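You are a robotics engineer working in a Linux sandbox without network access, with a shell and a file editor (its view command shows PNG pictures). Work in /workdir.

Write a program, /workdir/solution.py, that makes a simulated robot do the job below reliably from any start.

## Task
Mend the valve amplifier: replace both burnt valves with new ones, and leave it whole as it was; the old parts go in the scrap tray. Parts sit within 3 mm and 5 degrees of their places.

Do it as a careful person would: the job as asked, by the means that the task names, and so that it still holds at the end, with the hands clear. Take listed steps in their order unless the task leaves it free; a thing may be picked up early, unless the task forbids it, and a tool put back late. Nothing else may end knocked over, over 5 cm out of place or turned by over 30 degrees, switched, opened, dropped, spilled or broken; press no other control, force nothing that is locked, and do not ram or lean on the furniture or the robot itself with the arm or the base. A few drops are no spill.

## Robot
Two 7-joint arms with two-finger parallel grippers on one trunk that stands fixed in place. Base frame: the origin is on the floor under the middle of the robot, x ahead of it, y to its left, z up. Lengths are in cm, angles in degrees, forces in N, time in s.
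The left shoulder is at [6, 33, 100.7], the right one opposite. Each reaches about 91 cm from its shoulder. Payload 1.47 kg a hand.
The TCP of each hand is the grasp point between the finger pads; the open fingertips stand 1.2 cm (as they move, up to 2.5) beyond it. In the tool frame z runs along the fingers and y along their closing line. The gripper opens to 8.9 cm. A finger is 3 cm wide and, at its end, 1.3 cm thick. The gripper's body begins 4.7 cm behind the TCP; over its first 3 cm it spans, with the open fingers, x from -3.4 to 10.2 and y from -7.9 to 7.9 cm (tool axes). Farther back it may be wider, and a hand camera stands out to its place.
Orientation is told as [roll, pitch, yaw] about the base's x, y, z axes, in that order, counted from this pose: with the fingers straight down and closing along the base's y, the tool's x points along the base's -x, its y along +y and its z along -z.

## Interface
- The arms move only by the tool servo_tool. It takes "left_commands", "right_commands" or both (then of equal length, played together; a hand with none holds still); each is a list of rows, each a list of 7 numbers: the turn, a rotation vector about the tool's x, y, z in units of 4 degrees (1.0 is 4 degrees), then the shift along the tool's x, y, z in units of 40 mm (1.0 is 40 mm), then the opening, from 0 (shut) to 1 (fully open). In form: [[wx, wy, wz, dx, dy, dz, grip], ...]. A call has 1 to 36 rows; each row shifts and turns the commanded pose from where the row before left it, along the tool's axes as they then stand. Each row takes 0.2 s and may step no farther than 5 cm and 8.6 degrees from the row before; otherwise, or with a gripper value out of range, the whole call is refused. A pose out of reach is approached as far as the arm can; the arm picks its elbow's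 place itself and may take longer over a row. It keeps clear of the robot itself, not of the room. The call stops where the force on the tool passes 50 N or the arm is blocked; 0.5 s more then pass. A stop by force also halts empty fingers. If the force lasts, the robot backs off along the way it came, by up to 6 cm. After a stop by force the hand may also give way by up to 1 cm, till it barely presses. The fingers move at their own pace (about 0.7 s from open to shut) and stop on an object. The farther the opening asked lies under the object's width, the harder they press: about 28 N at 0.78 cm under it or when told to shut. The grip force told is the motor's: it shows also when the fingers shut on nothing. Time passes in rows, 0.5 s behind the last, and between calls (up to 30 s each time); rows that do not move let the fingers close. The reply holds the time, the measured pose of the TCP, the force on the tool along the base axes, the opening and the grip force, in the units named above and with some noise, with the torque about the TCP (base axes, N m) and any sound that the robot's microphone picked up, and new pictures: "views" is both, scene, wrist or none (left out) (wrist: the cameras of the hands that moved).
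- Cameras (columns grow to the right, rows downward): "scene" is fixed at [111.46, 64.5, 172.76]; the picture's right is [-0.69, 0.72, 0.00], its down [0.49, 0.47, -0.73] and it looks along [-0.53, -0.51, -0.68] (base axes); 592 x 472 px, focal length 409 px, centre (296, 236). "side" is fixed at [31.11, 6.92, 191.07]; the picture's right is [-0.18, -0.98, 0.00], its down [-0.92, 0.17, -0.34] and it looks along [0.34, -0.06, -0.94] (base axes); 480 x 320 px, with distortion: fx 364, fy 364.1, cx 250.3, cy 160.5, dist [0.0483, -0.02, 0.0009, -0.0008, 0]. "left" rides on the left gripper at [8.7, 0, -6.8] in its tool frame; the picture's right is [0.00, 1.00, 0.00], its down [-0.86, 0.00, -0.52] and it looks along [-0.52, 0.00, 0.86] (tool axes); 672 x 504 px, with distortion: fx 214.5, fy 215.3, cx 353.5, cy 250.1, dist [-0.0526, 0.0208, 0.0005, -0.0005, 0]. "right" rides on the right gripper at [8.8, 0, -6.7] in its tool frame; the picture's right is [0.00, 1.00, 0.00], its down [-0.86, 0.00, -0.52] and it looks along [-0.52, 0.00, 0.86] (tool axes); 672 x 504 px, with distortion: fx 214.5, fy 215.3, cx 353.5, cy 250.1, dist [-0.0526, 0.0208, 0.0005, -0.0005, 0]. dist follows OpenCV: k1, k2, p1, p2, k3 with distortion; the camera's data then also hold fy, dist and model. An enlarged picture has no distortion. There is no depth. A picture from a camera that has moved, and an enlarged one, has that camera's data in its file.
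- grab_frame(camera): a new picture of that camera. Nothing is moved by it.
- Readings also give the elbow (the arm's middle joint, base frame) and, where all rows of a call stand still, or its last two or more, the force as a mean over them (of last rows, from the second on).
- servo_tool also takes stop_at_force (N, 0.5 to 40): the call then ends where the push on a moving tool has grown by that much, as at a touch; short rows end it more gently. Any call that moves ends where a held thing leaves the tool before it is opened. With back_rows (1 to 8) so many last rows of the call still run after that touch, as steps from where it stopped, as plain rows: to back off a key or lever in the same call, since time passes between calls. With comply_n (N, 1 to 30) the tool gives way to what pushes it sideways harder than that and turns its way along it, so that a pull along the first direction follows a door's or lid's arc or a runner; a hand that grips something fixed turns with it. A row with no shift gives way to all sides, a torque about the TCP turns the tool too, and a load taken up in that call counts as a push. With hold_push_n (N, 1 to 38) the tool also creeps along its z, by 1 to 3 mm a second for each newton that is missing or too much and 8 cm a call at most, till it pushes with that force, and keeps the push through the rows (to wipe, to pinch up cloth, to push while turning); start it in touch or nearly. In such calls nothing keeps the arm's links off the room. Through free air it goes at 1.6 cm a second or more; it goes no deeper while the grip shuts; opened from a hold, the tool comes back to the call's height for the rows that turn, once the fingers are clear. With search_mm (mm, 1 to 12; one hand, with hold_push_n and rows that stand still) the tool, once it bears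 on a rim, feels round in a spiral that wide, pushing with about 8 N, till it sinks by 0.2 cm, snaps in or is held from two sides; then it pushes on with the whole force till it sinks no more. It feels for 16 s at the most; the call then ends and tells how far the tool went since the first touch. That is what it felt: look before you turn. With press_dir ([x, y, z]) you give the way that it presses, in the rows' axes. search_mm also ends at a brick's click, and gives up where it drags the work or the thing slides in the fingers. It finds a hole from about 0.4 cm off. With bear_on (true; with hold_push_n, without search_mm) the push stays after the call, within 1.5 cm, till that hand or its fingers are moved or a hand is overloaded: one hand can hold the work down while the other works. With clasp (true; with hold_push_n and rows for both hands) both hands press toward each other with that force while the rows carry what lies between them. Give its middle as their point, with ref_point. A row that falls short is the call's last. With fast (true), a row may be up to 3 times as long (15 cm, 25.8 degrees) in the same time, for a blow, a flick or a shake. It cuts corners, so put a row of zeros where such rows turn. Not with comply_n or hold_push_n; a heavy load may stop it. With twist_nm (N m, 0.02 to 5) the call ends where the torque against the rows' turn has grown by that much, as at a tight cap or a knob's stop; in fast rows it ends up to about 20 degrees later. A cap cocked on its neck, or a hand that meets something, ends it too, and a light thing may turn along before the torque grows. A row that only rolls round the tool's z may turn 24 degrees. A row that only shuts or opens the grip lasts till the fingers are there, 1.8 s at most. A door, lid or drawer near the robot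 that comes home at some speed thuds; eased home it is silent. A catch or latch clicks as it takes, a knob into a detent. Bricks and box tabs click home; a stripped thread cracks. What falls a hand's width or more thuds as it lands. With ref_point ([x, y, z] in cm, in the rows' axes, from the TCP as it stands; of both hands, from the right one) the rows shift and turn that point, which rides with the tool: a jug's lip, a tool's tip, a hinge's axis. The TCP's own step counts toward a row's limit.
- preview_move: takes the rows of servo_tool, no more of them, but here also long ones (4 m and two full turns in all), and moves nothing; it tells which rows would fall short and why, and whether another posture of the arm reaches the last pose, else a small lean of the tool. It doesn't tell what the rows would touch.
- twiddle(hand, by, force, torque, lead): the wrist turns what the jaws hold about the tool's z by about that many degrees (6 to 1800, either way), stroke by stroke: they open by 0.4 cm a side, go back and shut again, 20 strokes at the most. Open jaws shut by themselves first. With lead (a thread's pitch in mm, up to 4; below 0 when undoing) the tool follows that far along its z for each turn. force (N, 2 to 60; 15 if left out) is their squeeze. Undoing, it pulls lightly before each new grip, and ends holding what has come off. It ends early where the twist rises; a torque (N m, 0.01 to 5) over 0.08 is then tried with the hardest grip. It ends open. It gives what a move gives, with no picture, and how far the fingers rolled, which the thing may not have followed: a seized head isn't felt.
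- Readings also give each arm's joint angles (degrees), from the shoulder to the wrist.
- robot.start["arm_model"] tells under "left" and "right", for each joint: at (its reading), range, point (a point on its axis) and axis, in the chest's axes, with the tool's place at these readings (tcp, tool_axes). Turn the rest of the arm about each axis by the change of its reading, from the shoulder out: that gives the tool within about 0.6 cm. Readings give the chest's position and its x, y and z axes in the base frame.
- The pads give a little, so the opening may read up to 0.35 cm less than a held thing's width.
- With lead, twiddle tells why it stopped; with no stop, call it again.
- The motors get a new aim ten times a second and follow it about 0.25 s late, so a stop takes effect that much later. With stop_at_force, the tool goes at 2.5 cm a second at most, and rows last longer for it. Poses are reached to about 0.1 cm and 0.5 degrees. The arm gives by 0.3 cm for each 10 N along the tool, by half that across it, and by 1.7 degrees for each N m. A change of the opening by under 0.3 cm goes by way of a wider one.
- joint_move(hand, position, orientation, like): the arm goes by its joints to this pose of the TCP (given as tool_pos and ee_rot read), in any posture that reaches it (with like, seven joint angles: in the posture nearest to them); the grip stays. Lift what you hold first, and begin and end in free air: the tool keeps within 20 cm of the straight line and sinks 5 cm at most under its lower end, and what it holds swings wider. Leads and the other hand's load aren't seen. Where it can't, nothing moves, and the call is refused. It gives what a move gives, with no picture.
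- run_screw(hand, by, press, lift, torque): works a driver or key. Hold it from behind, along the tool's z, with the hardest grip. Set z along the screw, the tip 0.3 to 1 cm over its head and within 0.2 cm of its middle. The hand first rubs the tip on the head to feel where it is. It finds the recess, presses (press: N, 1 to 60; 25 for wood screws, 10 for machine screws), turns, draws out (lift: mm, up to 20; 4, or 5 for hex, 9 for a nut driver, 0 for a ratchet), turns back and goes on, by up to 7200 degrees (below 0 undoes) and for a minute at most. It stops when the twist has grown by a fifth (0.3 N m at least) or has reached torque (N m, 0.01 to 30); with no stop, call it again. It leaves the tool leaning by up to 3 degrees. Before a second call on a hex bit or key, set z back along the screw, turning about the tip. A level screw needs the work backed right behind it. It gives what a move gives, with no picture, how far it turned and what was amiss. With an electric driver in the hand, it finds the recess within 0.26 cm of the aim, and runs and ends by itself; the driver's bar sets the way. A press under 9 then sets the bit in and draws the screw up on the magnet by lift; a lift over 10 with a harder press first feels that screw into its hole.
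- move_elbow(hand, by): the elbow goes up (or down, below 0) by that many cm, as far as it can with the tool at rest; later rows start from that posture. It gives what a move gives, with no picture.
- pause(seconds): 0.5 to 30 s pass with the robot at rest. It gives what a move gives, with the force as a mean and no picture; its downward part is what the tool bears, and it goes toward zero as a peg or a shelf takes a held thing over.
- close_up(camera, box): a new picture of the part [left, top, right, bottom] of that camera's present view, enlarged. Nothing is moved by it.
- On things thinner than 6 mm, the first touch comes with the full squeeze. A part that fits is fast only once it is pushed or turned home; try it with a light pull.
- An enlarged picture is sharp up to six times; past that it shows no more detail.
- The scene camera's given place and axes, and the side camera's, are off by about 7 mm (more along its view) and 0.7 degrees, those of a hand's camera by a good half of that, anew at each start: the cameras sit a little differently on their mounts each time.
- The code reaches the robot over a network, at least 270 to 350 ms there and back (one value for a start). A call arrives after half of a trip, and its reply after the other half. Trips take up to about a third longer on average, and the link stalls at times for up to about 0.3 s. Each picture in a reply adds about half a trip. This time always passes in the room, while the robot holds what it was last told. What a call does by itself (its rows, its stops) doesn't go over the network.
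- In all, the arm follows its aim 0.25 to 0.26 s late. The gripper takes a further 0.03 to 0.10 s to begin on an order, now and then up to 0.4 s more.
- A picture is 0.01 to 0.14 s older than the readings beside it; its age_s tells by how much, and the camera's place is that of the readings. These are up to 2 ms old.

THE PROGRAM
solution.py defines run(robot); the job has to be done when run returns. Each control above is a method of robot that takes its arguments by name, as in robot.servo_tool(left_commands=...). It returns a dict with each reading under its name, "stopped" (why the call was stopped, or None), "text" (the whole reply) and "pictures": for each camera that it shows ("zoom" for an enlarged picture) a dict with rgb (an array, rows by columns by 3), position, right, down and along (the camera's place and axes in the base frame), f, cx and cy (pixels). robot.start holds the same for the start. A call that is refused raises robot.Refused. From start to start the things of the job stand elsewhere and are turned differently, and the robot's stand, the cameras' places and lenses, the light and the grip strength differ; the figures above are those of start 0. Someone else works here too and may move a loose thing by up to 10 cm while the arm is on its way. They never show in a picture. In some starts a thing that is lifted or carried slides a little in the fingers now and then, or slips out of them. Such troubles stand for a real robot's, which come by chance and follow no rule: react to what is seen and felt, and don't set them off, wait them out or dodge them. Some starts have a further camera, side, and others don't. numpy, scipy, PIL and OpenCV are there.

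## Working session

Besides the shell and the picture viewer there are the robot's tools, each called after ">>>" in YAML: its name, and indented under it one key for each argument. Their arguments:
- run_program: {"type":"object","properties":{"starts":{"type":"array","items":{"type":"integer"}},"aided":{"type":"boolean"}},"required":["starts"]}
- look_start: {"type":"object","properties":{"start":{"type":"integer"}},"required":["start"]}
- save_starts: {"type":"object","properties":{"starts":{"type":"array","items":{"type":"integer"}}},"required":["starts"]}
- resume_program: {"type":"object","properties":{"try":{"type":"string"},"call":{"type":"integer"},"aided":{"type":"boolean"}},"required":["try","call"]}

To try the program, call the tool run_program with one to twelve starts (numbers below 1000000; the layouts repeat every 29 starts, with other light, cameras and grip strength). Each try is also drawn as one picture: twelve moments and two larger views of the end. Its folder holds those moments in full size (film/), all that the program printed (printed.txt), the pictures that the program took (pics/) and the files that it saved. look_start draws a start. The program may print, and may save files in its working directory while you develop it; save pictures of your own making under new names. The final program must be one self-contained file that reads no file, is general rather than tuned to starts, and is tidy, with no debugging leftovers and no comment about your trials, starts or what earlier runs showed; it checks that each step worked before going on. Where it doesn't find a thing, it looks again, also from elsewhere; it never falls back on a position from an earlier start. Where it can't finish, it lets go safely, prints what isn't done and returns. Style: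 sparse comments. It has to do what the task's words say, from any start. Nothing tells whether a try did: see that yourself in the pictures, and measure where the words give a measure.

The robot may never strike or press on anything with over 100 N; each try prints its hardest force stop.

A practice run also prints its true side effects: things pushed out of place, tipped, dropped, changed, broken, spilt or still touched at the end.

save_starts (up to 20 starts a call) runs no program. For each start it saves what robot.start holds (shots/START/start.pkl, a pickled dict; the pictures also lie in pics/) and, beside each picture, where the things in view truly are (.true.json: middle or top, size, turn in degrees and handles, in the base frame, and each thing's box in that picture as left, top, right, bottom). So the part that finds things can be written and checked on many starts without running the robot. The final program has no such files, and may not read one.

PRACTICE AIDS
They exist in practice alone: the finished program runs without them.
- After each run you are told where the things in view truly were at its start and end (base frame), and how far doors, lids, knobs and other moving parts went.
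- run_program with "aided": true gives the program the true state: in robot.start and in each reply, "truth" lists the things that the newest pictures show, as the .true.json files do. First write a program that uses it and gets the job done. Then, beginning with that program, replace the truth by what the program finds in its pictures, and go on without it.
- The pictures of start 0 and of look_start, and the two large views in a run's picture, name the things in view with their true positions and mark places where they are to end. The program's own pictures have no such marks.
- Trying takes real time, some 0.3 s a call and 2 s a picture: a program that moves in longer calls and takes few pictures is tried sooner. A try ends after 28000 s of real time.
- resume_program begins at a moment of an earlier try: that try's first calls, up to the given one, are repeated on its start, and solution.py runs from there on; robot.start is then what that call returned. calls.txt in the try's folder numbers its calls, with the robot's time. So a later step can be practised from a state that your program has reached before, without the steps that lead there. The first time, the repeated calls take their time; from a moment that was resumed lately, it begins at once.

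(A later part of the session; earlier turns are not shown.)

```bash
cd /workdir && cat src/a_geom.py src/b_arm.py src/f_shapes.py
```

```text
"""Replace the two burnt power valves of the amplifier. Lengths in cm, angles in degrees."""
import copy
import itertools
from functools import cached_property, lru_cache, partial

import cv2
import numpy as np
from scipy import ndimage
from scipy.optimize import least_squares
from scipy.spatial.transform import Rotation

UP = np.array([0.0, 0.0, 1.0])
FINGERS_DOWN = np.diag([-1.0, 1.0, -1.0])
FULL_OPENING = 8.9


class Trouble(Exception):
    """A step did not work."""


# ---------------------------------------------------------------- geometry

def vec(*xs):
    return np.array(xs, float)


def norm(v):
    return float(np.linalg.norm(v))


def unit(v):
    return np.asarray(v, float) / np.linalg.norm(v, axis=-1, keepdims=True)


def spin(rotvec):
    """Rotation matrix of a rotation vector in radians."""
    return cv2.Rodrigues(np.asarray(rotvec, float))[0]


def turn_of(R):
    return Rotation.from_matrix(R).as_rotvec()


def yaw_matrix(deg):
    return spin(UP * np.radians(deg))


def heading(deg):
    return vec(np.cos(np.radians(deg)), np.sin(np.radians(deg)), 0)


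def azimuth(v):
    return float(np.degrees(np.arctan2(v[1], v[0])))


def angle(a, b):
    return float(np.degrees(np.arccos(np.clip(unit(a) @ unit(b), -1, 1))))


def wrap(deg):
    return (deg + 180) % 360 - 180


def leaning(az, lean):
    """Tool axes with the camera toward azimuth az and the fingers leaning that way."""
    s, c = np.sin(np.radians(lean)), np.cos(np.radians(lean))
    x, z = c * heading(az) + s * UP, s * heading(az) - c * UP
    return np.column_stack([x, np.cross(z, x), z])


class Pose:
    def __init__(self, p, R=None):
        self.p = np.array(p, float)
        self.R = np.eye(3) if R is None else np.array(R, float)

    def __call__(self, pts):
        return np.asarray(pts, float) @ self.R.T + self.p

    def __mul__(self, other):
        return Pose(self(other.p), self.R @ other.R)

    def inv(self):
        return Pose(-self.R.T @ self.p, self.R.T)

    def moved(self, d):
        return Pose(self.p + d, self.R)

    def raised(self, dz):
        return self.moved(dz * UP)

    def at_height(self, z):
        return self.raised(z - self.p[2])

    def toward(self, other, t):
        return Pose(self.p + t * (other.p - self.p), self.R @ spin(t * turn_of(self.R.T @ other.R)))

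    def turn_to(self, other):
        return np.degrees(norm(turn_of(self.R.T @ other.R)))

    @property
    def yaw(self):
        return azimuth(self.R[:, 0])

    @property
    def axis(self):
        return self.R[:, 2]

    @property
    def tilt(self):
        return angle(self.axis, UP)


ORIGIN = Pose((0, 0, 0))


def upright(p, yaw=0.0):
    return Pose(p, yaw_matrix(yaw))


def box_corners(lo, hi):
    return np.array(list(itertools.product(*zip(lo, hi))), float)


class Box:
    def __init__(self, pose, lo, hi):
        self.pose, self.lo, self.hi = pose, vec(*lo), vec(*hi)
        self.middle, self.reach = pose((self.lo + self.hi) / 2), norm(self.hi - self.lo) / 2

    def distance(self, pts):
        q = np.abs((pts - self.pose.p) @ self.pose.R - (self.lo + self.hi) / 2) - (self.hi - self.lo) / 2
        return np.linalg.norm(np.maximum(q, 0), axis=-1) + np.minimum(q.max(-1), 0)

    def corners(self):
        return self.pose(box_corners(self.lo, self.hi))

    def skin(self):
        axes = [np.linspace(a, b, int(np.ceil(b - a)) + 1) for a, b in zip(self.lo, self.hi)]
        pts = np.stack(np.meshgrid(*axes), -1).reshape(-1, 3)
        return self.pose(pts[(np.isclose(pts, self.lo) | np.isclose(pts, self.hi)).any(1)])


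class Rod(Box):
    """A cylinder about the z axis of a pose."""

    def __init__(self, pose, radius, z0, z1):
        super().__init__(pose, (-radius, -radius, z0), (radius, radius, z1))

    def distance(self, pts):
        d = (pts - self.pose.p) @ self.pose.R
        q = np.stack([np.hypot(d[..., 0], d[..., 1]) - self.hi[0],
                      np.maximum(self.lo[2] - d[..., 2], d[..., 2] - self.hi[2])], -1)
        return np.linalg.norm(np.maximum(q, 0), axis=-1) + np.minimum(q.max(-1), 0)

    def corners(self):
        rim = [self.hi[0] * heading(a) for a in range(0, 360, 30)]
        return self.pose([r + z * UP for r in rim for z in (self.lo[2], self.hi[2])])

    def skin(self):
        low, high = self.corners()[::2], self.corners()[1::2]
        return np.concatenate([low + t * (high - low) for t in np.linspace(0, 1, int(self.hi[2] - self.lo[2]) + 2)])


def finger_reach(opening):
    """How far the fingertips stand beyond the TCP."""
    return float(np.interp(opening, [0, 1.4, 3, 5, 7, FULL_OPENING], [2.4, 2.45, 2.4, 2.25, 1.85, 1.2]))


def finger_boxes(opening):
    w, tip = opening / 2, finger_reach(opening)
    one = [((-1.5, w, tip - 4.2), (1.5, w + 1.0, tip)),
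           ((-0.9, w, tip - 4.6), (0.9, w + 1.35, tip - 0.3)),
           ((-1.4, w, tip - 5.6), (1.4, w + 2.3, tip - 3.9)),
           ((-1.4, min(w + 0.3, 1.6), -5), (1.4, w + 3.5, tip - 5.2))]
    return one + [((lo[0], -hi[1], lo[2]), (hi[0], -lo[1], hi[2])) for lo, hi in one]


PALM = ((-3.4, -5.2, -17), (3.6, 5.2, -4.7))
KNUCKLES = ((-0.9, -8.8, -9.3), (0.9, 8.8, -4.4))
FITTINGS = [((7.6, -1.5, -10.3), (11.2, 1.5, -6.5)), ((3.6, -0.7, -13), (8.5, 0.7, -9)),
            ((-5.7, -2.5, -12.3), (-3, 2.5, -8.1))]


@lru_cache(maxsize=None)
def hand_skin(opening):
    return np.concatenate([Box(ORIGIN, *b).skin() for b in finger_boxes(opening) + [PALM, KNUCKLES] + FITTINGS])


def finger_drop(lean):
    """How far the shut fingers' lowest corner lies under the TCP."""
    return 2.45 * np.cos(np.radians(lean)) + 1.5 * abs(np.sin(np.radians(lean)))


# ---------------------------------------------------------------- arms

LINK_RADIUS = 5.0
WRIST = 24.7
STIFFNESS = vec(48, 48, 27)


class Arm:
    """One arm: its readings, its kinematics and its basic motions."""

    def __init__(self, robot, side, readings):
        self.robot, self.side, self.readings = robot, side, readings
        model = robot.start["arm_model"][side]
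        self.rest = np.array(model["at"], float)
        self.limits = np.array(model["range"], float)
        self.pivots = np.array(model["point"], float)
        self.axes = unit(np.array(model["axis"], float))
        self.flange = Pose(model["tcp"], Rotation.from_matrix(np.array(model["tool_axes"]).T).as_matrix())
        self.chest = np.array(robot.start["chest position"], float)
        self.shoulder = self.chest + self.pivots[0]
        self.aim = self.pose
        self.opening = min(self.width, FULL_OPENING)
        pic = robot.start["pictures"][side]
        self.camera = self.pose.inv() * View(pic).pose
        self.text = ""
        self.outward = np.sign(self.shoulder[1])
        # A wall stands close beside the right shoulder.
        self.elbow_room = max(self.swing(self.joints), 14.0) if side == "right" else 45.0

    def reading(self, name):
        return np.array(self.readings[f"{self.side}_{name}"], float)

    @property
    def pose(self):
        turn = Rotation.from_euler("xyz", self.reading("ee_rot"), degrees=True)
        return Pose(self.reading("tool_pos"), turn.as_matrix() @ FINGERS_DOWN)

    @property
    def width(self):
        return float(self.reading("grip_width"))

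    @property
    def joints(self):
        return self.reading("joint angles")

    def bearing(self, point):
        return azimuth(point - self.shoulder)

    def forward(self, q):
        """Tool pose, joint points and joint axes at joint angles q."""
        R, t, points, axes = np.eye(3), self.chest, [], []
        for pivot, axis, change in zip(self.pivots, self.axes, np.radians(q - self.rest)):
            points.append(R @ pivot + t)
            axes.append(R @ axis)
            R = R @ spin(axis * change)
            t = points[-1] - R @ pivot
        return Pose(t, R) * self.flange, np.array(points), np.array(axes)

    def solve(self, pose, seed):
        """Joint angles for a pose with the third joint kept as in seed; None if out of comfortable reach."""
        q, free = np.array(seed, float), [0, 1, 3, 4, 5, 6]
        for _ in range(40):
            tool, points, axes = self.forward(q)
            error = np.r_[pose.p - tool.p, 20 * turn_of(pose.R @ tool.R.T)]
            if norm(error) < 0.02:
                q[[0, 4, 6]] = wrap(q[[0, 4, 6]])
                inside = np.all(q > self.limits[:, 0] + 14) and np.all(q < self.limits[:, 1] - 14)
                return q if inside and q[3] > 43 and q[5] > 20 else None
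            J = np.vstack([np.cross(axes, tool.p - points).T, 20 * axes.T])[:, free]
            step = np.linalg.solve(J.T @ J + np.eye(6), J.T @ error)
            q[free] += np.degrees(step * min(1, 0.5 / np.abs(step).max()))
        return None

    def posture(self, pose):
        """Joint angles for a pose with the elbow straight up, or None."""
        mirror = np.sign(self.axes[0, 2])
        wrist = pose.p - WRIST * pose.axis
        if norm(wrist - self.shoulder) > 72:
            return None
        bearing = self.bearing(wrist)
        roll = wrap(-mirror * (azimuth(pose.R[:, 1]) + 90 - bearing))
        return self.solve(pose, [mirror * bearing, 10, 0, 95, 0, 75, roll])

    def tucked(self, pose, q):
        """Joint angles like q for the same pose, with the elbow drawn in from the wall where that helps."""
        other = self.solve(pose, q + 12 * np.eye(7)[2]) if self.side == "right" else None
        return other if other is not None and self.swing(other) < self.swing(q) else q

    def links(self, q):
        """Centres of balls that cover the links."""
        tool, points, axes = self.forward(q)
        chain = [points[1], points[2], points[3], points[4], points[6]]
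        balls = [a + t * (b - a) for a, b in zip(chain, chain[1:]) for t in (0.25, 0.5, 0.75, 1)]
        return np.array(balls + [points[3] - 6.5 * axes[3], points[6] - 8 * tool.axis])

    def swing(self, q):
        """How far the links stand out sideways beyond the shoulder."""
        return ((self.links(q)[:, 1] - self.shoulder[1]) * self.outward).max() + LINK_RADIUS

    def call(self, name, **arguments):
        reply = getattr(self.robot, name)(**arguments)
        self.readings.update({k: v for k, v in reply.items() if k.startswith(("left_", "right_"))})
        self.text = reply["text"]
        return reply

    def servo(self, rows, **options):
        return self.call("servo_tool", **{self.side + "_commands": rows}, **options)["stopped"]

    def row(self, turn=(0, 0, 0), shift=(0, 0, 0)):
        return [*(float(a) / 4 for a in np.degrees(turn)), *(float(d) / 4 for d in shift), self.opening / FULL_OPENING]

    def line(self, *goals, step=3.0, **options):
        """Go along straight lines through the goals; gives the reason of a stop, or None."""
        path = [self.aim]
        for goal in goals:
            last = path[-1]
            n = max(1, norm(goal.p - last.p) / step, last.turn_to(goal) / 6)
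            path += [last.toward(goal, t) for t in np.linspace(0, 1, int(np.ceil(n)) + 1)[1:]]
        for first in range(0, len(path) - 1, 36):
            part = path[first:first + 37]
            steps = [a.inv() * b for a, b in zip(part, part[1:])]
            stopped = self.servo([self.row(turn_of(s.R), s.p) for s in steps], **options)
            self.aim = part[-1]
            if stopped or norm(self.aim.p - self.pose.p) > 0.5 or self.aim.turn_to(self.pose) > 1.5:
                self.aim = self.pose
                return stopped or ("fell short" if norm(part[-1].p - self.pose.p) > 1.5 else None)
        return None

    def settle(self, goal):
        """Go to a pose nearby, and take up most of what is left over."""
        self.line(goal, step=1.5)
        if norm(goal.p - self.pose.p) > 0.08 or goal.turn_to(self.pose) > 0.3:
            self.line(self.aim.toward(self.aim * self.pose.inv() * goal, 0.8))
            self.aim = goal

    def press(self, force, **options):
        """Push straight down."""
        down = (self.pose.R.T @ -UP).tolist()
        stopped = self.servo([self.row()] * 3, hold_push_n=force, press_dir=down, **options)
        self.ease()
        return stopped

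    def nudge(self, shift):
        """Shift the aim a little; gives the force on the tool then."""
        self.servo([self.row(shift=self.pose.R.T @ shift)] + [self.row()] * 3)
        return self.reading("contact_force")

    def ease(self):
        """Give way till the tool no longer presses."""
        force, R = self.reading("contact_force"), self.pose.R
        for _ in range(6):
            if norm(force) > 1.5:
                force = self.nudge(R @ np.clip(R.T @ force / STIFFNESS, -1, 1))
        self.aim = self.pose

    def jump(self, pose, q):
        """Go to a pose by the joints."""
        angles = Rotation.from_matrix(pose.R @ FINGERS_DOWN).as_euler("xyz", degrees=True)
        stopped = self.call("joint_move", hand=self.side, position=pose.p.tolist(), orientation=angles.tolist(),
                            like=np.asarray(q).tolist())["stopped"]
        self.aim = self.pose if stopped else pose
        return stopped

    def grip(self, opening):
        self.opening = opening
        if abs(self.width - opening) > 0.4:
            self.servo([self.row()])

    def look(self):
        return View(self.call("grab_frame", camera=self.side)["pictures"][self.side], self)

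    def zoom(self, points, margin=1.15):
        """An enlarged picture that shows the points."""
        wide = View(self.robot.start["pictures"][self.side])
        wide.pose = self.pose * self.camera
        uv, size = wide.project(points), vec(*wide.size)
        scale = np.clip((np.ptp(uv, axis=0) * margin / size).max(), 1 / 6, 1)
        half = size * scale / 2
        centre = np.clip((uv.min(0) + uv.max(0)) / 2, half, size - half)
        box = np.round(np.r_[centre - half, centre + half]).astype(int).tolist()
        return View(self.call("close_up", camera=self.side, box=box)["pictures"]["zoom"], self)

    def eye_pose(self, target, distance, az, lean):
        """The tool pose from which the camera sees the target in its middle."""
        R = leaning(az, lean)
        return Pose(target - R @ (self.camera.p + distance * self.camera.axis), R)


# ---------------------------------------------------------------- the things, in their own axes

CHASSIS_TOP = 5.5
ROW = -3.2
SOCKETS = (-7.5, -2.0)
SMALL_VALVES = (3.4, 8.1)
SEATED = 8.9
SOCKET_DEPTH = 1.4
TRANSFORMERS = [(2.7, 10.3, 11.5), (-9.05, -2.9, 10.4)]
ROOF, HANDLE_TOP = 9.22, 11.45
TRAY_FLOOR = 0.4
SEAT = Pose((ROW, 0, CHASSIS_TOP))


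class Part:
    """A thing on the bench: outline holds the edges that pictures show, shape the room that it takes."""

    # An outline can fit fairly in a wrong place, along its straight edges, but not surely.
    fair_fit, sure_fit = 0.3, 0.6

    def __init__(self, name, pose, on_amp=False):
        self.name, self.pose, self.on_amp = name, pose, on_amp
        self.skin = np.concatenate([s.skin() for s in self.shape(ORIGIN)])
        self.in_hand = self.lost = False

    @property
    def solids(self):
        return self.shape(self.pose)

    @property
    def corners(self):
        return np.concatenate([s.corners() for s in self.solids])

    def offset(self, pose):
        """How far any of its points would be from where it is, at another pose."""
        return np.linalg.norm(pose(self.skin) - self.pose(self.skin), axis=1).max()

    def is_at(self, pose, score):
        """Whether a fit is to be believed."""
        return score > self.sure_fit or (score > self.fair_fit and self.offset(pose) < 0.7)


class Amp(Part):
    outline = np.concatenate([rectangle(-7.5, 7.5, -13.5, 13.5, CHASSIS_TOP)]
                             + [rectangle(3.62, 5.78, *t) for t in TRANSFORMERS])
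    slack = (1.2, 1.2, 0, 0, 0, 5)

    @staticmethod
    def shape(pose):
        return ([Box(pose, (-7.5, -13.5, 0), (7.5, 13.5, CHASSIS_TOP + 0.2)), Box(pose, (-9.3, -7.3, 1.5), (-7.5, 3.2, 3.7))]
                + [Box(pose, (2.2, y0, CHASSIS_TOP), (6.8, y1, top)) for y0, y1, top in TRANSFORMERS]
                + [Rod(pose * Pose((ROW, y, 0)), 1.05, CHASSIS_TOP, 10.9) for y in SMALL_VALVES]
                + [Rod(pose * Pose((ROW, y, 0)), 0.3, CHASSIS_TOP, CHASSIS_TOP + 1.5) for y in (-12.1, 12.1)])


class Tray(Part):
    outline = rectangle(-7.5, 7.5, -6.75, 6.75, 2.9, trim=1.2)
    slack = (1.2, 1.2, 0, 0, 0, 8)

    @staticmethod
    def shape(pose):
        return ([Box(pose, (x - 0.3, -6.75, 0), (x + 0.3, 6.75, 3)) for x in (-7.2, 7.2)]
                + [Box(pose, (-7.5, y - 0.3, 0), (7.5, y + 0.3, 3)) for y in (-6.45, 6.45)])

    def holds(self, p):
        return bool(np.all(np.abs(self.pose.inv()(p)) < (6.5, 5.8, 5.5)))


class Cage(Part):
    outline = np.concatenate([rectangle(-0.52, 0.52, -3.4, 3.4, HANDLE_TOP, 0.5, 0.2), mirrored(
        line((1.6, 0, ROOF), (1.6, 10.8, ROOF)), line((0, 10.8, ROOF), (1.6, 10.8, ROOF), 0.2),
        line((1.6, 10.78, ROOF), (3.3, 10.78, 7.3), 0.3))])
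    width, opening = 1.4, 4.6
    slack, play = (1.5, 1.5, 0, 0, 0, 8), (0.15, 1.5, 1.6, 8, 1, 1)

    @staticmethod
    def shape(pose):
        return [Box(pose, (-3.4, -10.8, 0), (3.4, 10.8, 7.3)), Box(pose, (-2.5, -10.8, 7.3), (2.5, 10.8, 8.3)),
                Box(pose, (-1.6, -10.8, 8.3), (1.6, 10.8, ROOF)), Box(pose, (-0.75, -3.6, ROOF), (0.75, 3.6, HANDLE_TOP)),
                Box(pose, (-2, -13.2, 0), (2, 13.2, 0.3))]

    def grasps(self, floor):
        """Ways to hold the handle: each is a cost and the tool poses that hold it so."""
        return [(abs(lean - 15) / 40 + (az > 0), [self.pose * Pose((ROOF + 0.3 + finger_drop(lean)) * UP, leaning(az, lean))])
                for az in (-90, 90) for lean in (15, 25, 35, 0)]

    def between(self, tool):
        """Its pose in the tool's axes, once the fingers have shut on it."""
        held = tool.inv() * self.pose
        return held.moved(vec(0, -held(HANDLE_TOP * UP)[1], 0))


class Valve(Part):
    """A power valve; its middle is the origin and its top is up."""

    width = 2.83
    play = (0.8, 0.15, 1.2, 1.5, 12, 0)

    # Where the coating of the glass ends, and the edges inside it.
    coating, plates = 3.05, [(0.72, -0.2, 0.72, 1.6, 5)]

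    @classmethod
    def outline(cls, eye):
        toward, far = np.arctan2(eye[1], eye[0]), np.hypot(eye[0], eye[1])

        def ring(radius, z, n):
            return arc(radius, z, n, toward, np.clip(np.arccos(min(radius / far, 1)), 1.0, 1.4))

        def flanks(r0, z0, r1, z1, n):
            ways = [heading(np.degrees(toward + k * np.arccos(min(r0 / far, 1)))) for k in (1, -1)]
            return [line(r0 * w + z0 * UP, r1 * w + z1 * UP, (z1 - z0) / n) for w in ways]

        parts = [ring(1.45, cls.coating, 10), ring(1.61, -1.05, 14), ring(1.61, -3.1, 10)]
        parts.append(arc(1.245, 4.1, 28) if eye[2] > 4.1 + 0.3 * far else ring(1.245, 4.1, 10))
        if abs(eye[2]) > 1.8 * far:
            return np.concatenate(parts + [ring(1.45, -1.05, 10)])
        sides = [(1.61, -3.1, 1.61, -1.05, 7), (1.45, 2.4, 1.3, 3.9, 4)] + cls.plates
        return np.concatenate(parts + [edge for side in sides for edge in flanks(*side)])

    @staticmethod
    def shape(pose):
        return [Rod(pose, 1.6, -3.1, 4.5), Rod(pose, 1.0, -4.5, -3.1)]

    @staticmethod
    def lying(spot, az):
        """Poses on its side on a spot of a floor, with the top toward az and either side up."""
        tipped = Pose(spot + 1.55 * UP, yaw_matrix(az) @ spin((0, np.radians(92), 0)))
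        return [tipped, tipped * upright(ORIGIN.p, 180)]

    @staticmethod
    def standing(spot):
        """Poses on its pins on a spot of a floor."""
        return [upright(spot + 4.5 * UP, yaw) for yaw in range(0, 360, 15)]

    @property
    def stands(self):
        return self.pose.tilt < 45

    @property
    def opening(self):
        return 4.8 if self.stands else 4.0

    @property
    def slack(self):
        return (1.5, 1.5, 0, 0, 0, 0) if self.stands else (0.1, 1.5, 1.5, 15, 0, 0)

    def grasps(self, floor):
        """Ways to hold the glass: each is a cost and the tool poses that hold it so."""
        if self.stands:
            return [(lean / 60, [self.pose * Pose(2.7 * UP, leaning(az - self.pose.yaw, lean)) for az in range(0, 360, 15)])
                    for lean in (0, 12, 25)]
        top, grasps = azimuth(self.pose.axis), []
        ways = [(0, top, -27), (0.3, top, -15), (0.6, top, 0), (0.9, top, 15), (1.2, top, 35),
                (0.2, top + 180, 52), (0.5, top + 180, 40), (1.0, top + 180, 25), (1.2, top + 180, 0)]
        for (cost, az, lean), (extra, along) in itertools.product(ways, ((0, 1.2), (0.25, 2.6))):
            tcp = self.pose(along * UP) - np.sin(np.radians(lean)) * heading(az)
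            grasps.append((cost + extra, [Pose(tcp, leaning(az, lean)).at_height(floor + 0.3 + finger_drop(lean))]))
        return grasps

    def between(self, tool):
        """Its pose in the tool's axes, once the fingers have shut on it."""
        held = tool.inv() * self.pose
        y, z = vec(0, 1, 0), unit(held.axis * (1, 0, 1))
        return Pose(held.p * (1, 0, 1), np.column_stack([np.cross(y, z), y, z]))


class BurntValve(Valve):
    coating, plates = 1.6, [(1.45, 1.6, 1.45, 2.6, 3)]
```

```bash
cd /workdir && cat src/c_view.py src/d_cal.py src/e_fit.py src/dev.py src/x2.py; cat lg.sh; cat an.py
```

```text
# ---------------------------------------------------------------- pictures

FULL_EDGE = 30000


class View:
    """A picture with its camera; for a hand's camera also the hand as it stood."""

    def __init__(self, pic, arm=None):
        self.rgb = np.asarray(pic["rgb"])[..., :3]
        self.size = self.rgb.shape[1::-1]
        self.focal = np.float32([pic["f"], pic.get("fy", pic["f"])])
        self.centre = np.float32([pic["cx"] - 0.5, pic["cy"] - 0.5])
        self.dist = np.float32(pic.get("dist", np.zeros(5)))
        axes = np.column_stack([pic["right"], pic["down"], pic["along"]])
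        self.pose = Pose(pic["position"], Rotation.from_matrix(axes).as_matrix())
        self.free = np.ones(self.rgb.shape[:2], np.uint8)
        self.tool, self.fields = None, {}
        if arm:
            self.tool, self.pose = arm.pose, arm.pose * arm.camera
            hand = self.cover([Box(self.tool, *b) for b in finger_boxes(arm.width) + [PALM, KNUCKLES]])
            self.free = 1 - cv2.dilate(hand, np.ones((2 * int(self.focal[0] / 70) + 1,) * 2))

    @property
    def tints(self):
        """Saturation toward red, and hue from red (0) to yellow (1)."""
        r, g, b = np.moveaxis(cv2.GaussianBlur(self.rgb.astype(np.float32), (0, 0), 0.7), -1, 0)
        return (r - b) / (r + 8), (g - b) / (np.abs(r - b) + 8)

    @cached_property
    def wood(self):
        """Where the bare desk shows."""
        (sat, hue), red = self.tints, cv2.GaussianBlur(self.rgb[..., 0], (0, 0), 0.7)
        likely = (sat > 0.55) & (hue > 0.25) & (hue < 0.5) & (red > 60) & (red < 240)
        sat0, hue0 = (np.median(sat[likely]), np.median(hue[likely])) if likely.sum() > 500 else (0.8, 0.37)
        around = cv2.morphologyEx(red, cv2.MORPH_CLOSE, np.ones((int(self.focal[0] / 20),) * 2))
        glare = np.clip((red - 235.0) / 12, 0, 1)
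        warm = (sat > (0.72 - 0.5 * glare) * sat0) & (hue > hue0 - 0.12) & (hue < hue0 + 0.1 + 0.4 * glare)
        return warm & (red > 0.7 * around)

    @property
    def odd(self):
        """Where something small is darker or greyer than what is around it, from 0 to 1."""
        image = cv2.GaussianBlur(self.rgb.astype(np.float32), (0, 0), 0.7)
        kernel = np.ones((int(self.focal[0] / 6),) * 2)
        drops = [1 - layer / cv2.morphologyEx(layer, cv2.MORPH_CLOSE, kernel)
                 for layer in (image[..., 0] + 10, np.maximum(image[..., 0] - image[..., 2], 0) + 15)]
        return np.clip((np.maximum(*drops) - 0.25) / 0.35, 0, 1)

    @property
    def red(self):
        sat, hue = self.tints
        return (sat > 0.45) & (hue < 0.19)

    def pixels(self, x, y, z):
        """Columns and rows of points in the camera's axes."""
        depth = np.maximum(z, 0.3)
        x, y = x / depth, y / depth
        if self.dist.any():
            k1, k2, p1, p2, k3 = self.dist
            r2 = np.minimum(x * x + y * y, 5)
            g = 1 + r2 * (k1 + r2 * (k2 + r2 * k3)) + 2 * p1 * y + 2 * p2 * x
            x, y = x * g + p2 * r2, y * g + p1 * r2
        return x * self.focal[0] + self.centre[0], y * self.focal[1] + self.centre[1]

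    def project(self, pts):
        return np.stack(self.pixels(*np.moveaxis(np.float32(self.pose.inv()(pts)), -1, 0)), -1)

    def cover(self, solids):
        """Mask of the pixels that the solids cover."""
        mask = np.zeros(self.rgb.shape[:2], np.uint8)
        for solid in solids:
            corners = solid.corners()
            pts = np.concatenate([corners + t * (c - corners) for c in corners for t in (0.2, 0.5)] + [corners])
            pts = pts[(pts - self.pose.p) @ self.pose.axis > 0.5]
            if len(pts) > 2:
                hull = cv2.convexHull(np.clip(self.project(pts), -2e4, 2e4).round().astype(np.int32))
                cv2.fillConvexPoly(mask, hull, 1)
        return mask

    def sample(self, image, pts):
        return pick(image, self.project(pts))

    def without(self, solids):
        """The same picture, with what the solids cover left out."""
        view = copy.copy(self)
        view.free, view.fields = self.free * (1 - cv2.dilate(self.cover(solids), np.ones((5, 5)))), {}
        return view

    def showing(self, solids):
        """The same picture, with what the solids cover taken as in front of the hand."""
        view = copy.copy(self)
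        view.free, view.fields = self.free | cv2.dilate(self.cover(solids), np.ones((5, 5))), {}
        return view

    def edges(self, blur):
        """Edge directions (as doubled angles, up to FULL_EDGE long), spread over blur pixels; and the map's scale."""
        octave = max(0, round(2 * np.log2(blur)))
        if octave not in self.fields:
            size = tuple(int(n / max(1, 2 ** (octave / 2 - 1))) for n in self.size)
            scale = np.float32(size) / np.float32(self.size)
            image = cv2.resize(np.sqrt(self.rgb + np.float32(4)), size, interpolation=cv2.INTER_AREA)
            image = cv2.GaussianBlur(image, (0, 0), 0.8)
            doubled = sum((cv2.Sobel(layer, -1, 1, 0, scale=1 / 8) + 1j * cv2.Sobel(layer, -1, 0, 1, scale=1 / 8)) ** 2
                          for layer in cv2.split(image))
            power, across = np.abs(doubled) + 1e-6, np.exp(0.5j * np.angle(doubled))
            level, here = np.log(power), np.dstack(np.indices(size[::-1], np.float32)[::-1])
            ahead, behind = (pick(level, here + k * np.dstack([across.real, across.imag])) for k in (1, -1))
            ridge = np.clip(1 - np.abs(ahead - behind) / np.maximum(4 * level - 2 * ahead - 2 * behind, 1e-6), 0, 1)
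            field = doubled * ridge / (power + 0.1) * cv2.resize(self.free, size, interpolation=cv2.INTER_NEAREST)
            sigma = 2 ** (octave / 2) * float(scale[0])
            field = cv2.GaussianBlur(np.dstack([field.real, field.imag]).astype(np.float32), (0, 0), sigma) * sigma * 2.7
            field /= (1 + (field ** 2).sum(-1, keepdims=True) ** 2) ** 0.25
            self.fields[octave] = np.int16(field * FULL_EDGE), scale
        return self.fields[octave]

    def response(self, dashes, turns, places, blur):
        """How well an outline lies on edges at each of many poses, from -1 to 1; blur is in cm."""
        depth = np.median((dashes[:, 0] @ turns[0].T + places.mean(0) - self.pose.p) @ self.pose.axis)
        field, scale = self.edges(blur * self.focal[0] / max(depth, 5))
        ends = np.float32(dashes.transpose(2, 1, 0).reshape(3, -1))
        turns, places = np.float32(self.pose.R.T @ turns), np.float32(self.pose.inv()(places))[..., None]
        scores = []
        for k in range(0, len(places), 100):
            u, v = self.pixels(*np.moveaxis(turns[k:k + 100] @ ends + places[k:k + 100], 1, 0))
            (u, u_end), (v, v_end) = np.hsplit(u, 2), np.hsplit(v, 2)
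            found = cv2.remap(field, (u + 0.5) * scale[0] - 0.5, (v + 0.5) * scale[1] - 0.5, cv2.INTER_LINEAR)
            du, dv = u_end - u, v_end - v
            fits = (found[..., 0] * (dv * dv - du * du) - found[..., 1] * (2 * du * dv)) / (du * du + dv * dv + 1e-12)
            scores.append(fits.mean(1) / FULL_EDGE)
        return np.concatenate(scores)


def pick(image, uv):
    """Values of an image at pixel positions of any shape; zero outside."""
    flat = np.asarray(uv, np.float32).reshape(-1, 2)
    padded = np.pad(flat, ((0, -len(flat) % 1024), (0, 0))).reshape(-1, 1024, 2)
    values = cv2.remap(image, padded, None, cv2.INTER_LINEAR).reshape(-1, *image.shape[2:])
    return values[:len(flat)].reshape(np.shape(uv)[:-1] + image.shape[2:])


def grid(xs, ys, z):
    return np.stack(np.broadcast_arrays(xs[:, None], ys[None, :], float(z)), -1)


def gather(views, name, pts):
    """A colour class at points in each view; NaN where a view doesn't see the point."""
    layers = []
    for view in views:
        uv, ray = view.project(pts), pts - view.pose.p
        seen = (pick(view.free, uv) > 0) & (ray @ view.pose.axis > 5) & (-ray[..., 2] > 0.45 * np.linalg.norm(ray, axis=-1))
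        layers.append(np.where(seen, pick(np.float32(getattr(view, name)), uv), np.nan))
    return np.array(layers)


def mean_seen(layers, unseen=0.0):
    count = np.isfinite(layers).sum(0)
    return np.where(count > 0, np.nansum(layers, 0) / np.maximum(count, 1), unseen).astype(np.float32)


def best_block(inside, xs, ys, size, band=3.0):
    """The middle of the block of this size that is best filled and best set off, and how well it is."""
    cell = xs[1] - xs[0]
    inner, outer = (ndimage.uniform_filter(inside, [round((s + 2 * b) / cell) for s in size], mode="nearest")
                    for b in (0, band))
    share = size[0] * size[1] / ((size[0] + 2 * band) * (size[1] + 2 * band))
    score = inner - (outer - share * inner) / (1 - share)
    i, j = np.unravel_index(score.argmax(), score.shape)
    return vec(xs[i], ys[j], 0), float(score[i, j])


def grain(view, pts):
    """The wood grain at points of the desk, and where it is seen well."""
    wood = view.wood * view.free
    level = np.log(view.sample(view.rgb.astype(np.float32).sum(-1), pts) + 10)
    fine = cv2.GaussianBlur(level, (0, 0), 0.8) - cv2.GaussianBlur(level, (0, 0), 3)
    ray = pts - view.pose.p
    steep = np.linalg.norm(ray, axis=-1) < 1.6 * np.abs(ray[..., 2])
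    good = cv2.erode(((view.sample(wood, pts) > 0) & (np.abs(fine) < 0.08) & steep).astype(np.uint8), np.ones((9, 9)))
    return fine * good, good


def patch_shift(patch, area):
    """Where a patch lies in an area, from its middle, with a weight matrix; None if that is unclear."""
    fit = cv2.matchTemplate(area, patch, cv2.TM_CCOEFF_NORMED)
    i, j = np.unravel_index(fit.argmax(), fit.shape)
    if fit[i, j] < 0.6 or min(i, j) == 0 or max(i, j) == len(fit) - 1:
        return None
    f = fit[i - 1:i + 2, j - 1:j + 2].astype(float)
    slope = vec(f[2, 1] - f[0, 1], f[1, 2] - f[1, 0]) / 2
    twist = (f[2, 0] + f[0, 2] - f[2, 2] - f[0, 0]) / 4
    bend = np.array([[2 * f[1, 1] - f[2, 1] - f[0, 1], twist], [twist, 2 * f[1, 1] - f[1, 2] - f[1, 0]]])
    if np.linalg.eigvalsh(bend)[0] < 0.01:
        return None
    return vec(i, j) - len(fit) // 2 + np.linalg.solve(bend, slope), np.linalg.cholesky(bend).T


def calibrate(arm, views, centre):
    """Correct the camera's mounting till the desk's grain agrees in all views; gives the desk's height."""
    cell, half, height = 0.125, 16, centre[2]
    xs, ys = centre[0] + np.arange(-18, 30, cell), centre[1] + np.arange(-40, 76, cell)
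    for reach in (15, 4):
        maps, m, matches = [grain(v, grid(xs, ys, height)) for v in views], half + reach, []
        for (a, (fine_a, good_a)), (b, (fine_b, good_b)) in itertools.combinations(enumerate(maps), 2):
            both = cv2.blur((good_a * good_b).astype(np.float32), (2 * half + 1,) * 2)
            for i, j in itertools.product(range(m, len(xs) - m, 24), range(m, len(ys) - m, 24)):
                found = both[i, j] > 0.8 and patch_shift(fine_a[i - half:i + half + 1, j - half:j + half + 1],
                                                         fine_b[i - m:i + m + 1, j - m:j + m + 1])
                if found:
                    p = vec(xs[i], ys[j], height)
                    rays = [views[a].pose.inv()(p), views[b].pose.inv()(p + cell * vec(*found[0], 0))]
                    matches.append(((a, b), rays, found[1]))
        if len(matches) < 60:
            raise Trouble("too little of the desk is in view to check the camera")
        pairs, rays, weights = map(np.array, zip(*matches))
        eyes, turns = np.array([v.pose.p for v in views])[pairs], np.array([v.pose.R for v in views])[pairs]

        def mismatch(x):
            eye, way = eyes + turns @ x[:3], np.einsum("nkij,nkj->nki", turns, rays @ spin(x[3:6] / 40).T)
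            hit = eye + way * (height + x[6] - eye[..., 2:]) / way[..., 2:]
            return np.r_[np.einsum("nij,nj->ni", weights, (hit[:, 0] - hit[:, 1])[:, :2]).ravel() / 0.02, x / 0.4]

        x = np.zeros(7)
        for scale in (8, 1):
            x = least_squares(mismatch, x, loss="cauchy", f_scale=scale).x
        arm.camera, height = arm.camera * Pose(x[:3], spin(x[3:6] / 40)), height + x[6]
        for view in views:
            view.pose = view.tool * arm.camera
    return height


# ---------------------------------------------------------------- fitting outlines

def line(a, b, step=0.6):
    """A straight edge as short dashes."""
    a, b = vec(*a), vec(*b)
    n = max(2, round(norm(b - a) / step))
    pts = a + np.outer((np.arange(n) + 0.5) / n, b - a)
    return np.stack([pts, pts + 0.1 * unit(b - a)], 1)


def rectangle(x0, x1, y0, y1, z, step=0.6, trim=0.0):
    return np.concatenate([line((x, y0 + trim, z), (x, y1 - trim, z), step) for x in (x0, x1)]
                          + [line((x0 + trim, y, z), (x1 - trim, y, z), step) for y in (y0, y1)])


def arc(radius, z, n=24, middle=0.0, half=np.pi):
    a = middle + half * ((2 * np.arange(n)[:, None] + 1) / n - 1) + vec(-0.0, 0.04)
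    return np.stack([radius * np.cos(a), radius * np.sin(a), np.full_like(a, z)], -1)


def mirrored(*parts):
    """The parts with their mirror images in x and y."""
    dashes = np.concatenate(parts)
    return np.concatenate([dashes * vec(sx, sy, 1) for sx in (1, -1) for sy in (1, -1)])


def dashes_of(outline, pose, view):
    return outline(pose.inv()(view.pose.p)) if callable(outline) else outline


def quality(views, outline, pose, blur=0.08):
    """The share of an outline's visible part that lies on edges; it drops where little is visible."""
    dashes = [dashes_of(outline, pose, v) for v in views]
    hits = sum(v.response(d, pose.R[None], pose.p[None], blur)[0] * len(d) for v, d in zip(views, dashes))
    seen = sum(int(v.sample(v.free, pose(d[:, 0])).sum()) for v, d in zip(views, dashes))
    return float(hits / max(seen, 0.4 * sum(map(len, dashes))))


def scan(views, outline, pts, blur=0.22):
    """How well the outline of an upright round thing fits at each of many places."""
    total, count = np.zeros(len(pts)), np.zeros(len(pts))
    for view in views:
        ray = view.pose.p - pts
        far = np.hypot(ray[:, 0], ray[:, 1]) + 1e-6
        seen = (view.sample(view.free, pts) > 0) & (ray @ view.pose.axis < -5) & (far < 1.5 * ray[:, 2])
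        for band in np.unique(far[seen] // 6):
            here = seen & (far // 6 == band)
            dashes = outline(vec(far[here].mean(), 0, ray[here, 2].mean()))
            turns = Rotation.from_rotvec(np.outer(np.arctan2(ray[here, 1], ray[here, 0]), UP)).as_matrix()
            total[here] += view.response(dashes, turns, pts[here], blur)
        count += seen
    return total / np.maximum(count, 2)


def fit(views, outline, pose, spread, fine=0.04):
    """The pose at which an outline best lies on the views' edges, and its quality.

    spread bounds the search: shifts along and turns about the pose's own axes."""
    rng = np.random.default_rng(0)
    size = np.linalg.norm(dashes_of(outline, pose, views[0])[:, 0].std(0))
    units = vec(1, 1, 1, *[1 / size] * 3)
    span = np.r_[spread[:3], np.radians(spread[3:])] / units
    blur = float(np.clip(span.max() / 5, 2 * fine, 0.9))
    x = rng.uniform(-1, 1, (int(np.clip(np.prod(np.maximum(2.5 * span / blur, 1)), 300, 12000)), 6)) * span
    x[0], best = 0, pose
    for blur in np.r_[np.geomspace(blur, fine, int(2.5 * np.log2(blur / fine)) + 3), fine, fine]:
        moves, score = x * units, -0.01 * ((x / np.maximum(span, 1e-6)) ** 2).sum(1)
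        turns = (Rotation.from_matrix(pose.R) * Rotation.from_rotvec(moves[:, 3:])).as_matrix()
        places = pose(moves[:, :3])
        score += np.mean([view.response(dashes_of(outline, best, view), turns, places, blur) for view in views], 0)
        order = np.argsort(-score)[:30]
        best, kept = Pose(places[order[0]], turns[order[0]]), x[order]
        a, b, c = kept[rng.integers(30, size=(3, 300))]
        x = a + 0.5 * (b - c) * (rng.random((300, 1)) < 0.5) + 0.8 * blur * rng.normal(size=(300, 6)) * rng.random((300, 1))
        x = np.clip(np.vstack([kept, x]), -span, span)
    return best, quality(views, outline, best, 2 * fine)


import pickle as _pk, time as _tm
np.set_printoptions(precision=2, suppress=True, linewidth=170)
_S = {'truth': [], 'n': 0, 'replies': [], 'log': None, 't': 0}
def things(r, name): return [t for t in r.get('truth', []) if t['name'] == name and 'centre' in t]
def _w(s):
    if _S['log'] is None: _S['log'] = open(_S.get('path', 'log.txt'), 'w')
    _S['log'].write(s + '\n'); _S['log'].flush()
def _err(part, pose):
    name = {'new valve': 'power valve', 'cage': 'valve cage', 'amplifier': 'valve amplifier'}.get(part.name, part.name)
    mid = pose((0, 0, {'valve cage': 5.72, 'valve amplifier': 5.83, 'scrap tray': 1.5}.get(name, 0)))
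    ts = things(_S, name)
    if not ts: return ''
    t = min(ts, key=lambda t: norm(t['centre'] - mid))
    return ' ERR %s true yaw %s tilt %s' % (mid - t['centre'], t['yaw'], t['tilt'])
def note(tag, pose=None, *more, part=None):
    w = '' if pose is None else '%s yaw %.1f tilt %.1f az %.0f' % (pose.p, pose.yaw, pose.tilt, azimuth(pose.axis))
    e = _err(part, pose or part.pose) if part else ''
    _w('# %s %s %s%s' % (tag, w, ' '.join(str(round(float(m), 2) if isinstance(m, (float, np.floating)) else m) for m in more), e))
def note_trouble(name, trouble):
    import traceback
    note('!! %s: %s' % (name, trouble) + ('' if isinstance(trouble, Trouble) else ' BUG ' + traceback.format_exc()))
_call0 = Arm.call
def _call(self, name, **k):
    try: r = _call0(self, name, **k)
    except Exception as e:
        _w('   REFUSED %s %s' % (name, str(e)[:200])); raise
    _S['n'] += 1
    if r.get('truth'):
        _S['truth'] = r['truth']
        for t in r['truth']:
            if t['name'] in ('power valve', 'burnt valve', 'valve cage', 'scrap tray', 'valve holder', 'valve amplifier', 'small valve') and 'centre' in t:
                old = _S.setdefault('seen', {}).setdefault(t['name'], [])
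                if not any(norm(np.subtract(t['centre'], c)) < 0.5 for c in old):
                    old.append(t['centre'])
                    if _S['n'] > 45 and norm(t['centre'] - self.pose.p) > 7: _w('# TRUTH %s %s yaw %s tilt %s' % (t['name'], t['centre'], t['yaw'], t['tilt']))
    _S['replies'].append((name, k, {a: ({c: {x: y for x, y in p.items() if x != 'rgb'} for c, p in b.items()} if a == 'pictures' else b) for a, b in r.items()}))
    if name not in ('grab_frame', 'close_up'):
        rows = k.get(self.side + '_commands', [])
        opt = {a: b for a, b in k.items() if a in ('stop_at_force', 'hold_push_n', 'search_mm')}
        extra = [l for l in r['text'].split('\n') if any(x in l for x in ('heard', 'leant', 'short', 'went', 'sank', 'felt'))]
        P = self.pose
        _w('%4d t%.0f %s %s%s %s az %.0f tl %.0f w %.2f F%s J3 %.0f J7 %.0f sw %.1f %s %s %s' % (_S['n'], r['time_s'], self.side[0].upper(), name[:5], len(rows) or '', P.p, azimuth(P.R[:, 1]) + 90, 180 - P.tilt, self.width,
           np.round(self.reading('contact_force')).astype(int), self.joints[2], self.joints[6], self.swing(self.joints), opt or '', ('TOUCH' if 'changed by as much' in (r['stopped'] or '') else (r['stopped'] or '')[:110]), ' | '.join(extra)[:200]))
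    else: _w('%4d pic %s' % (_S['n'], name))
    return r
Arm.call = _call
if 'Job' in globals():
    _run0 = run
    def run(robot):
        t0 = _tm.process_time()
        try: _run0(robot)
        finally:
            _w('cpu %.0f s' % (_tm.process_time() - t0))
            if 'path' not in _S: _pk.dump({'start': robot.start, 'replies': _S['replies']}, open('replay.pkl', 'wb'))


# practice harness: lets go of the load on purpose, to exercise the recovery
import os
def _claim():
    for k in range(1000):
        try: os.makedirs(f'/tmp/claim/{k}'); return k
        except FileExistsError: pass
_inj = {'when': None}
_servo0 = Arm.servo
def _servo(self, rows, **options):
    if self.load and _inj['when']:
        P = self.aim
        for k, r in enumerate(rows):
            P = P * Pose(4 * np.array(r[3:6]), spin(np.radians(4 * np.array(r[:3]))))
            if _inj['when'](self, P * self.held):
                _inj['when'] = None
                g = (self.load.width + 1.5) / 8.9
                note('DROP ' + self.load.name, P * self.held, (P * self.held).p - self.bench.amp.pose.p)
                _servo0(self, rows[:k] + [r[:6] + [g] for r in rows[k:k + 3]] + [[0] * 6 + [g]])
                _servo0(self, [[0] * 7])
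                return "the held thing left the tool"
    return _servo0(self, rows, **options)
Arm.servo = _servo
_search0 = Job.search
def _search(self, hand, part):
    try: _search0(self, hand, part)
    finally:
        name = {'new valve': 'power valve', 'cage': 'valve cage'}.get(part.name, part.name)
        note('LANDED', None, [(np.round(t['centre'] - self.bench.amp.pose.p, 1).tolist(), t['yaw'], t['tilt']) for t in things(_S, name)], 'lost' if part.lost else _err(part, part.pose))
Job.search = _search
def _scenario(job):
    k = _claim(); rng = np.random.default_rng(k); b = job.bench
    steps = job.steps()
    if not (job.attempt(*steps[0]) and job.attempt(*steps[1])): return
    globals()['TRIES'] = 3
    dy = lambda pose: (pose.p - b.amp.pose.p)[1]
    for n in range(3):
        D = 1 + (3.1 * k + 9 * n) % 24
        _inj['when'] = lambda h, p: dy(p) > D
        if not job.attempt(*steps[2]): return
        D = 3 + (3.1 * k + 9 * n + 13) % 24
        _inj['when'] = lambda h, p: dy(p) < D
        if not job.attempt(*steps[-1]): return
Job.run = _scenario
#!/bin/bash
# usage: lg.sh run from-pattern count
grep -v -e candidate -e ' pic ' runs/$1/log.txt | grep -m1 -A${3:-40} -e "$2" | sed -e 's/  */ /g' -e 's/true yaw/ty/' | cut -c1-190
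import sys,re,glob,numpy as np
for d in sys.argv[1:]:
    L=open(d+'/log.txt').read().split('\n')
    sc={}; err={}; odd=[]; sw=0; F=0
    for l in L:
        if l.startswith('# !!') or 'REFUSED' in l: odd.append(l[:150])
        m=re.match(r'# (locate \w+|in hand \w+|amp|tray|find \w+) .*?az -?\d+ (\[[^\]]*\]|[-\d.]+)',l)
        if m:
            v=max(map(float,m.group(2).strip('[]').split())); sc.setdefault(m.group(1),[]).append(v)
        m2=re.search(r'ERR \[([^\]]*)\]',l)
        if m and m2:
            e=np.array(m2.group(1).split(),float); err.setdefault(m.group(1),[]).append(np.hypot(*e[:2]))
        m=re.search(r' R .*sw ([\d.]+)',l)
        if m: sw=max(sw,float(m.group(1)))
        m=re.search(r'F\[([^\]]*)\]',l)
        if m:
            f=np.linalg.norm(np.array(m.group(1).split(),float))
            if f>12 and 'hold_push' not in l and 'stop_at' not in l: odd.append(re.sub(' +',' ',l)[:120])
        if re.search('heard|short|leant',l): odd.append(re.sub(' +',' ',l)[:220])
    print(d,L[-2],'swing',sw)
    print('   ',{k:(min(v),round(float(max(err.get(k,[0]))),2)) for k,v in sc.items()})
    for o in odd[:int(12)]: print('    ',o)
```

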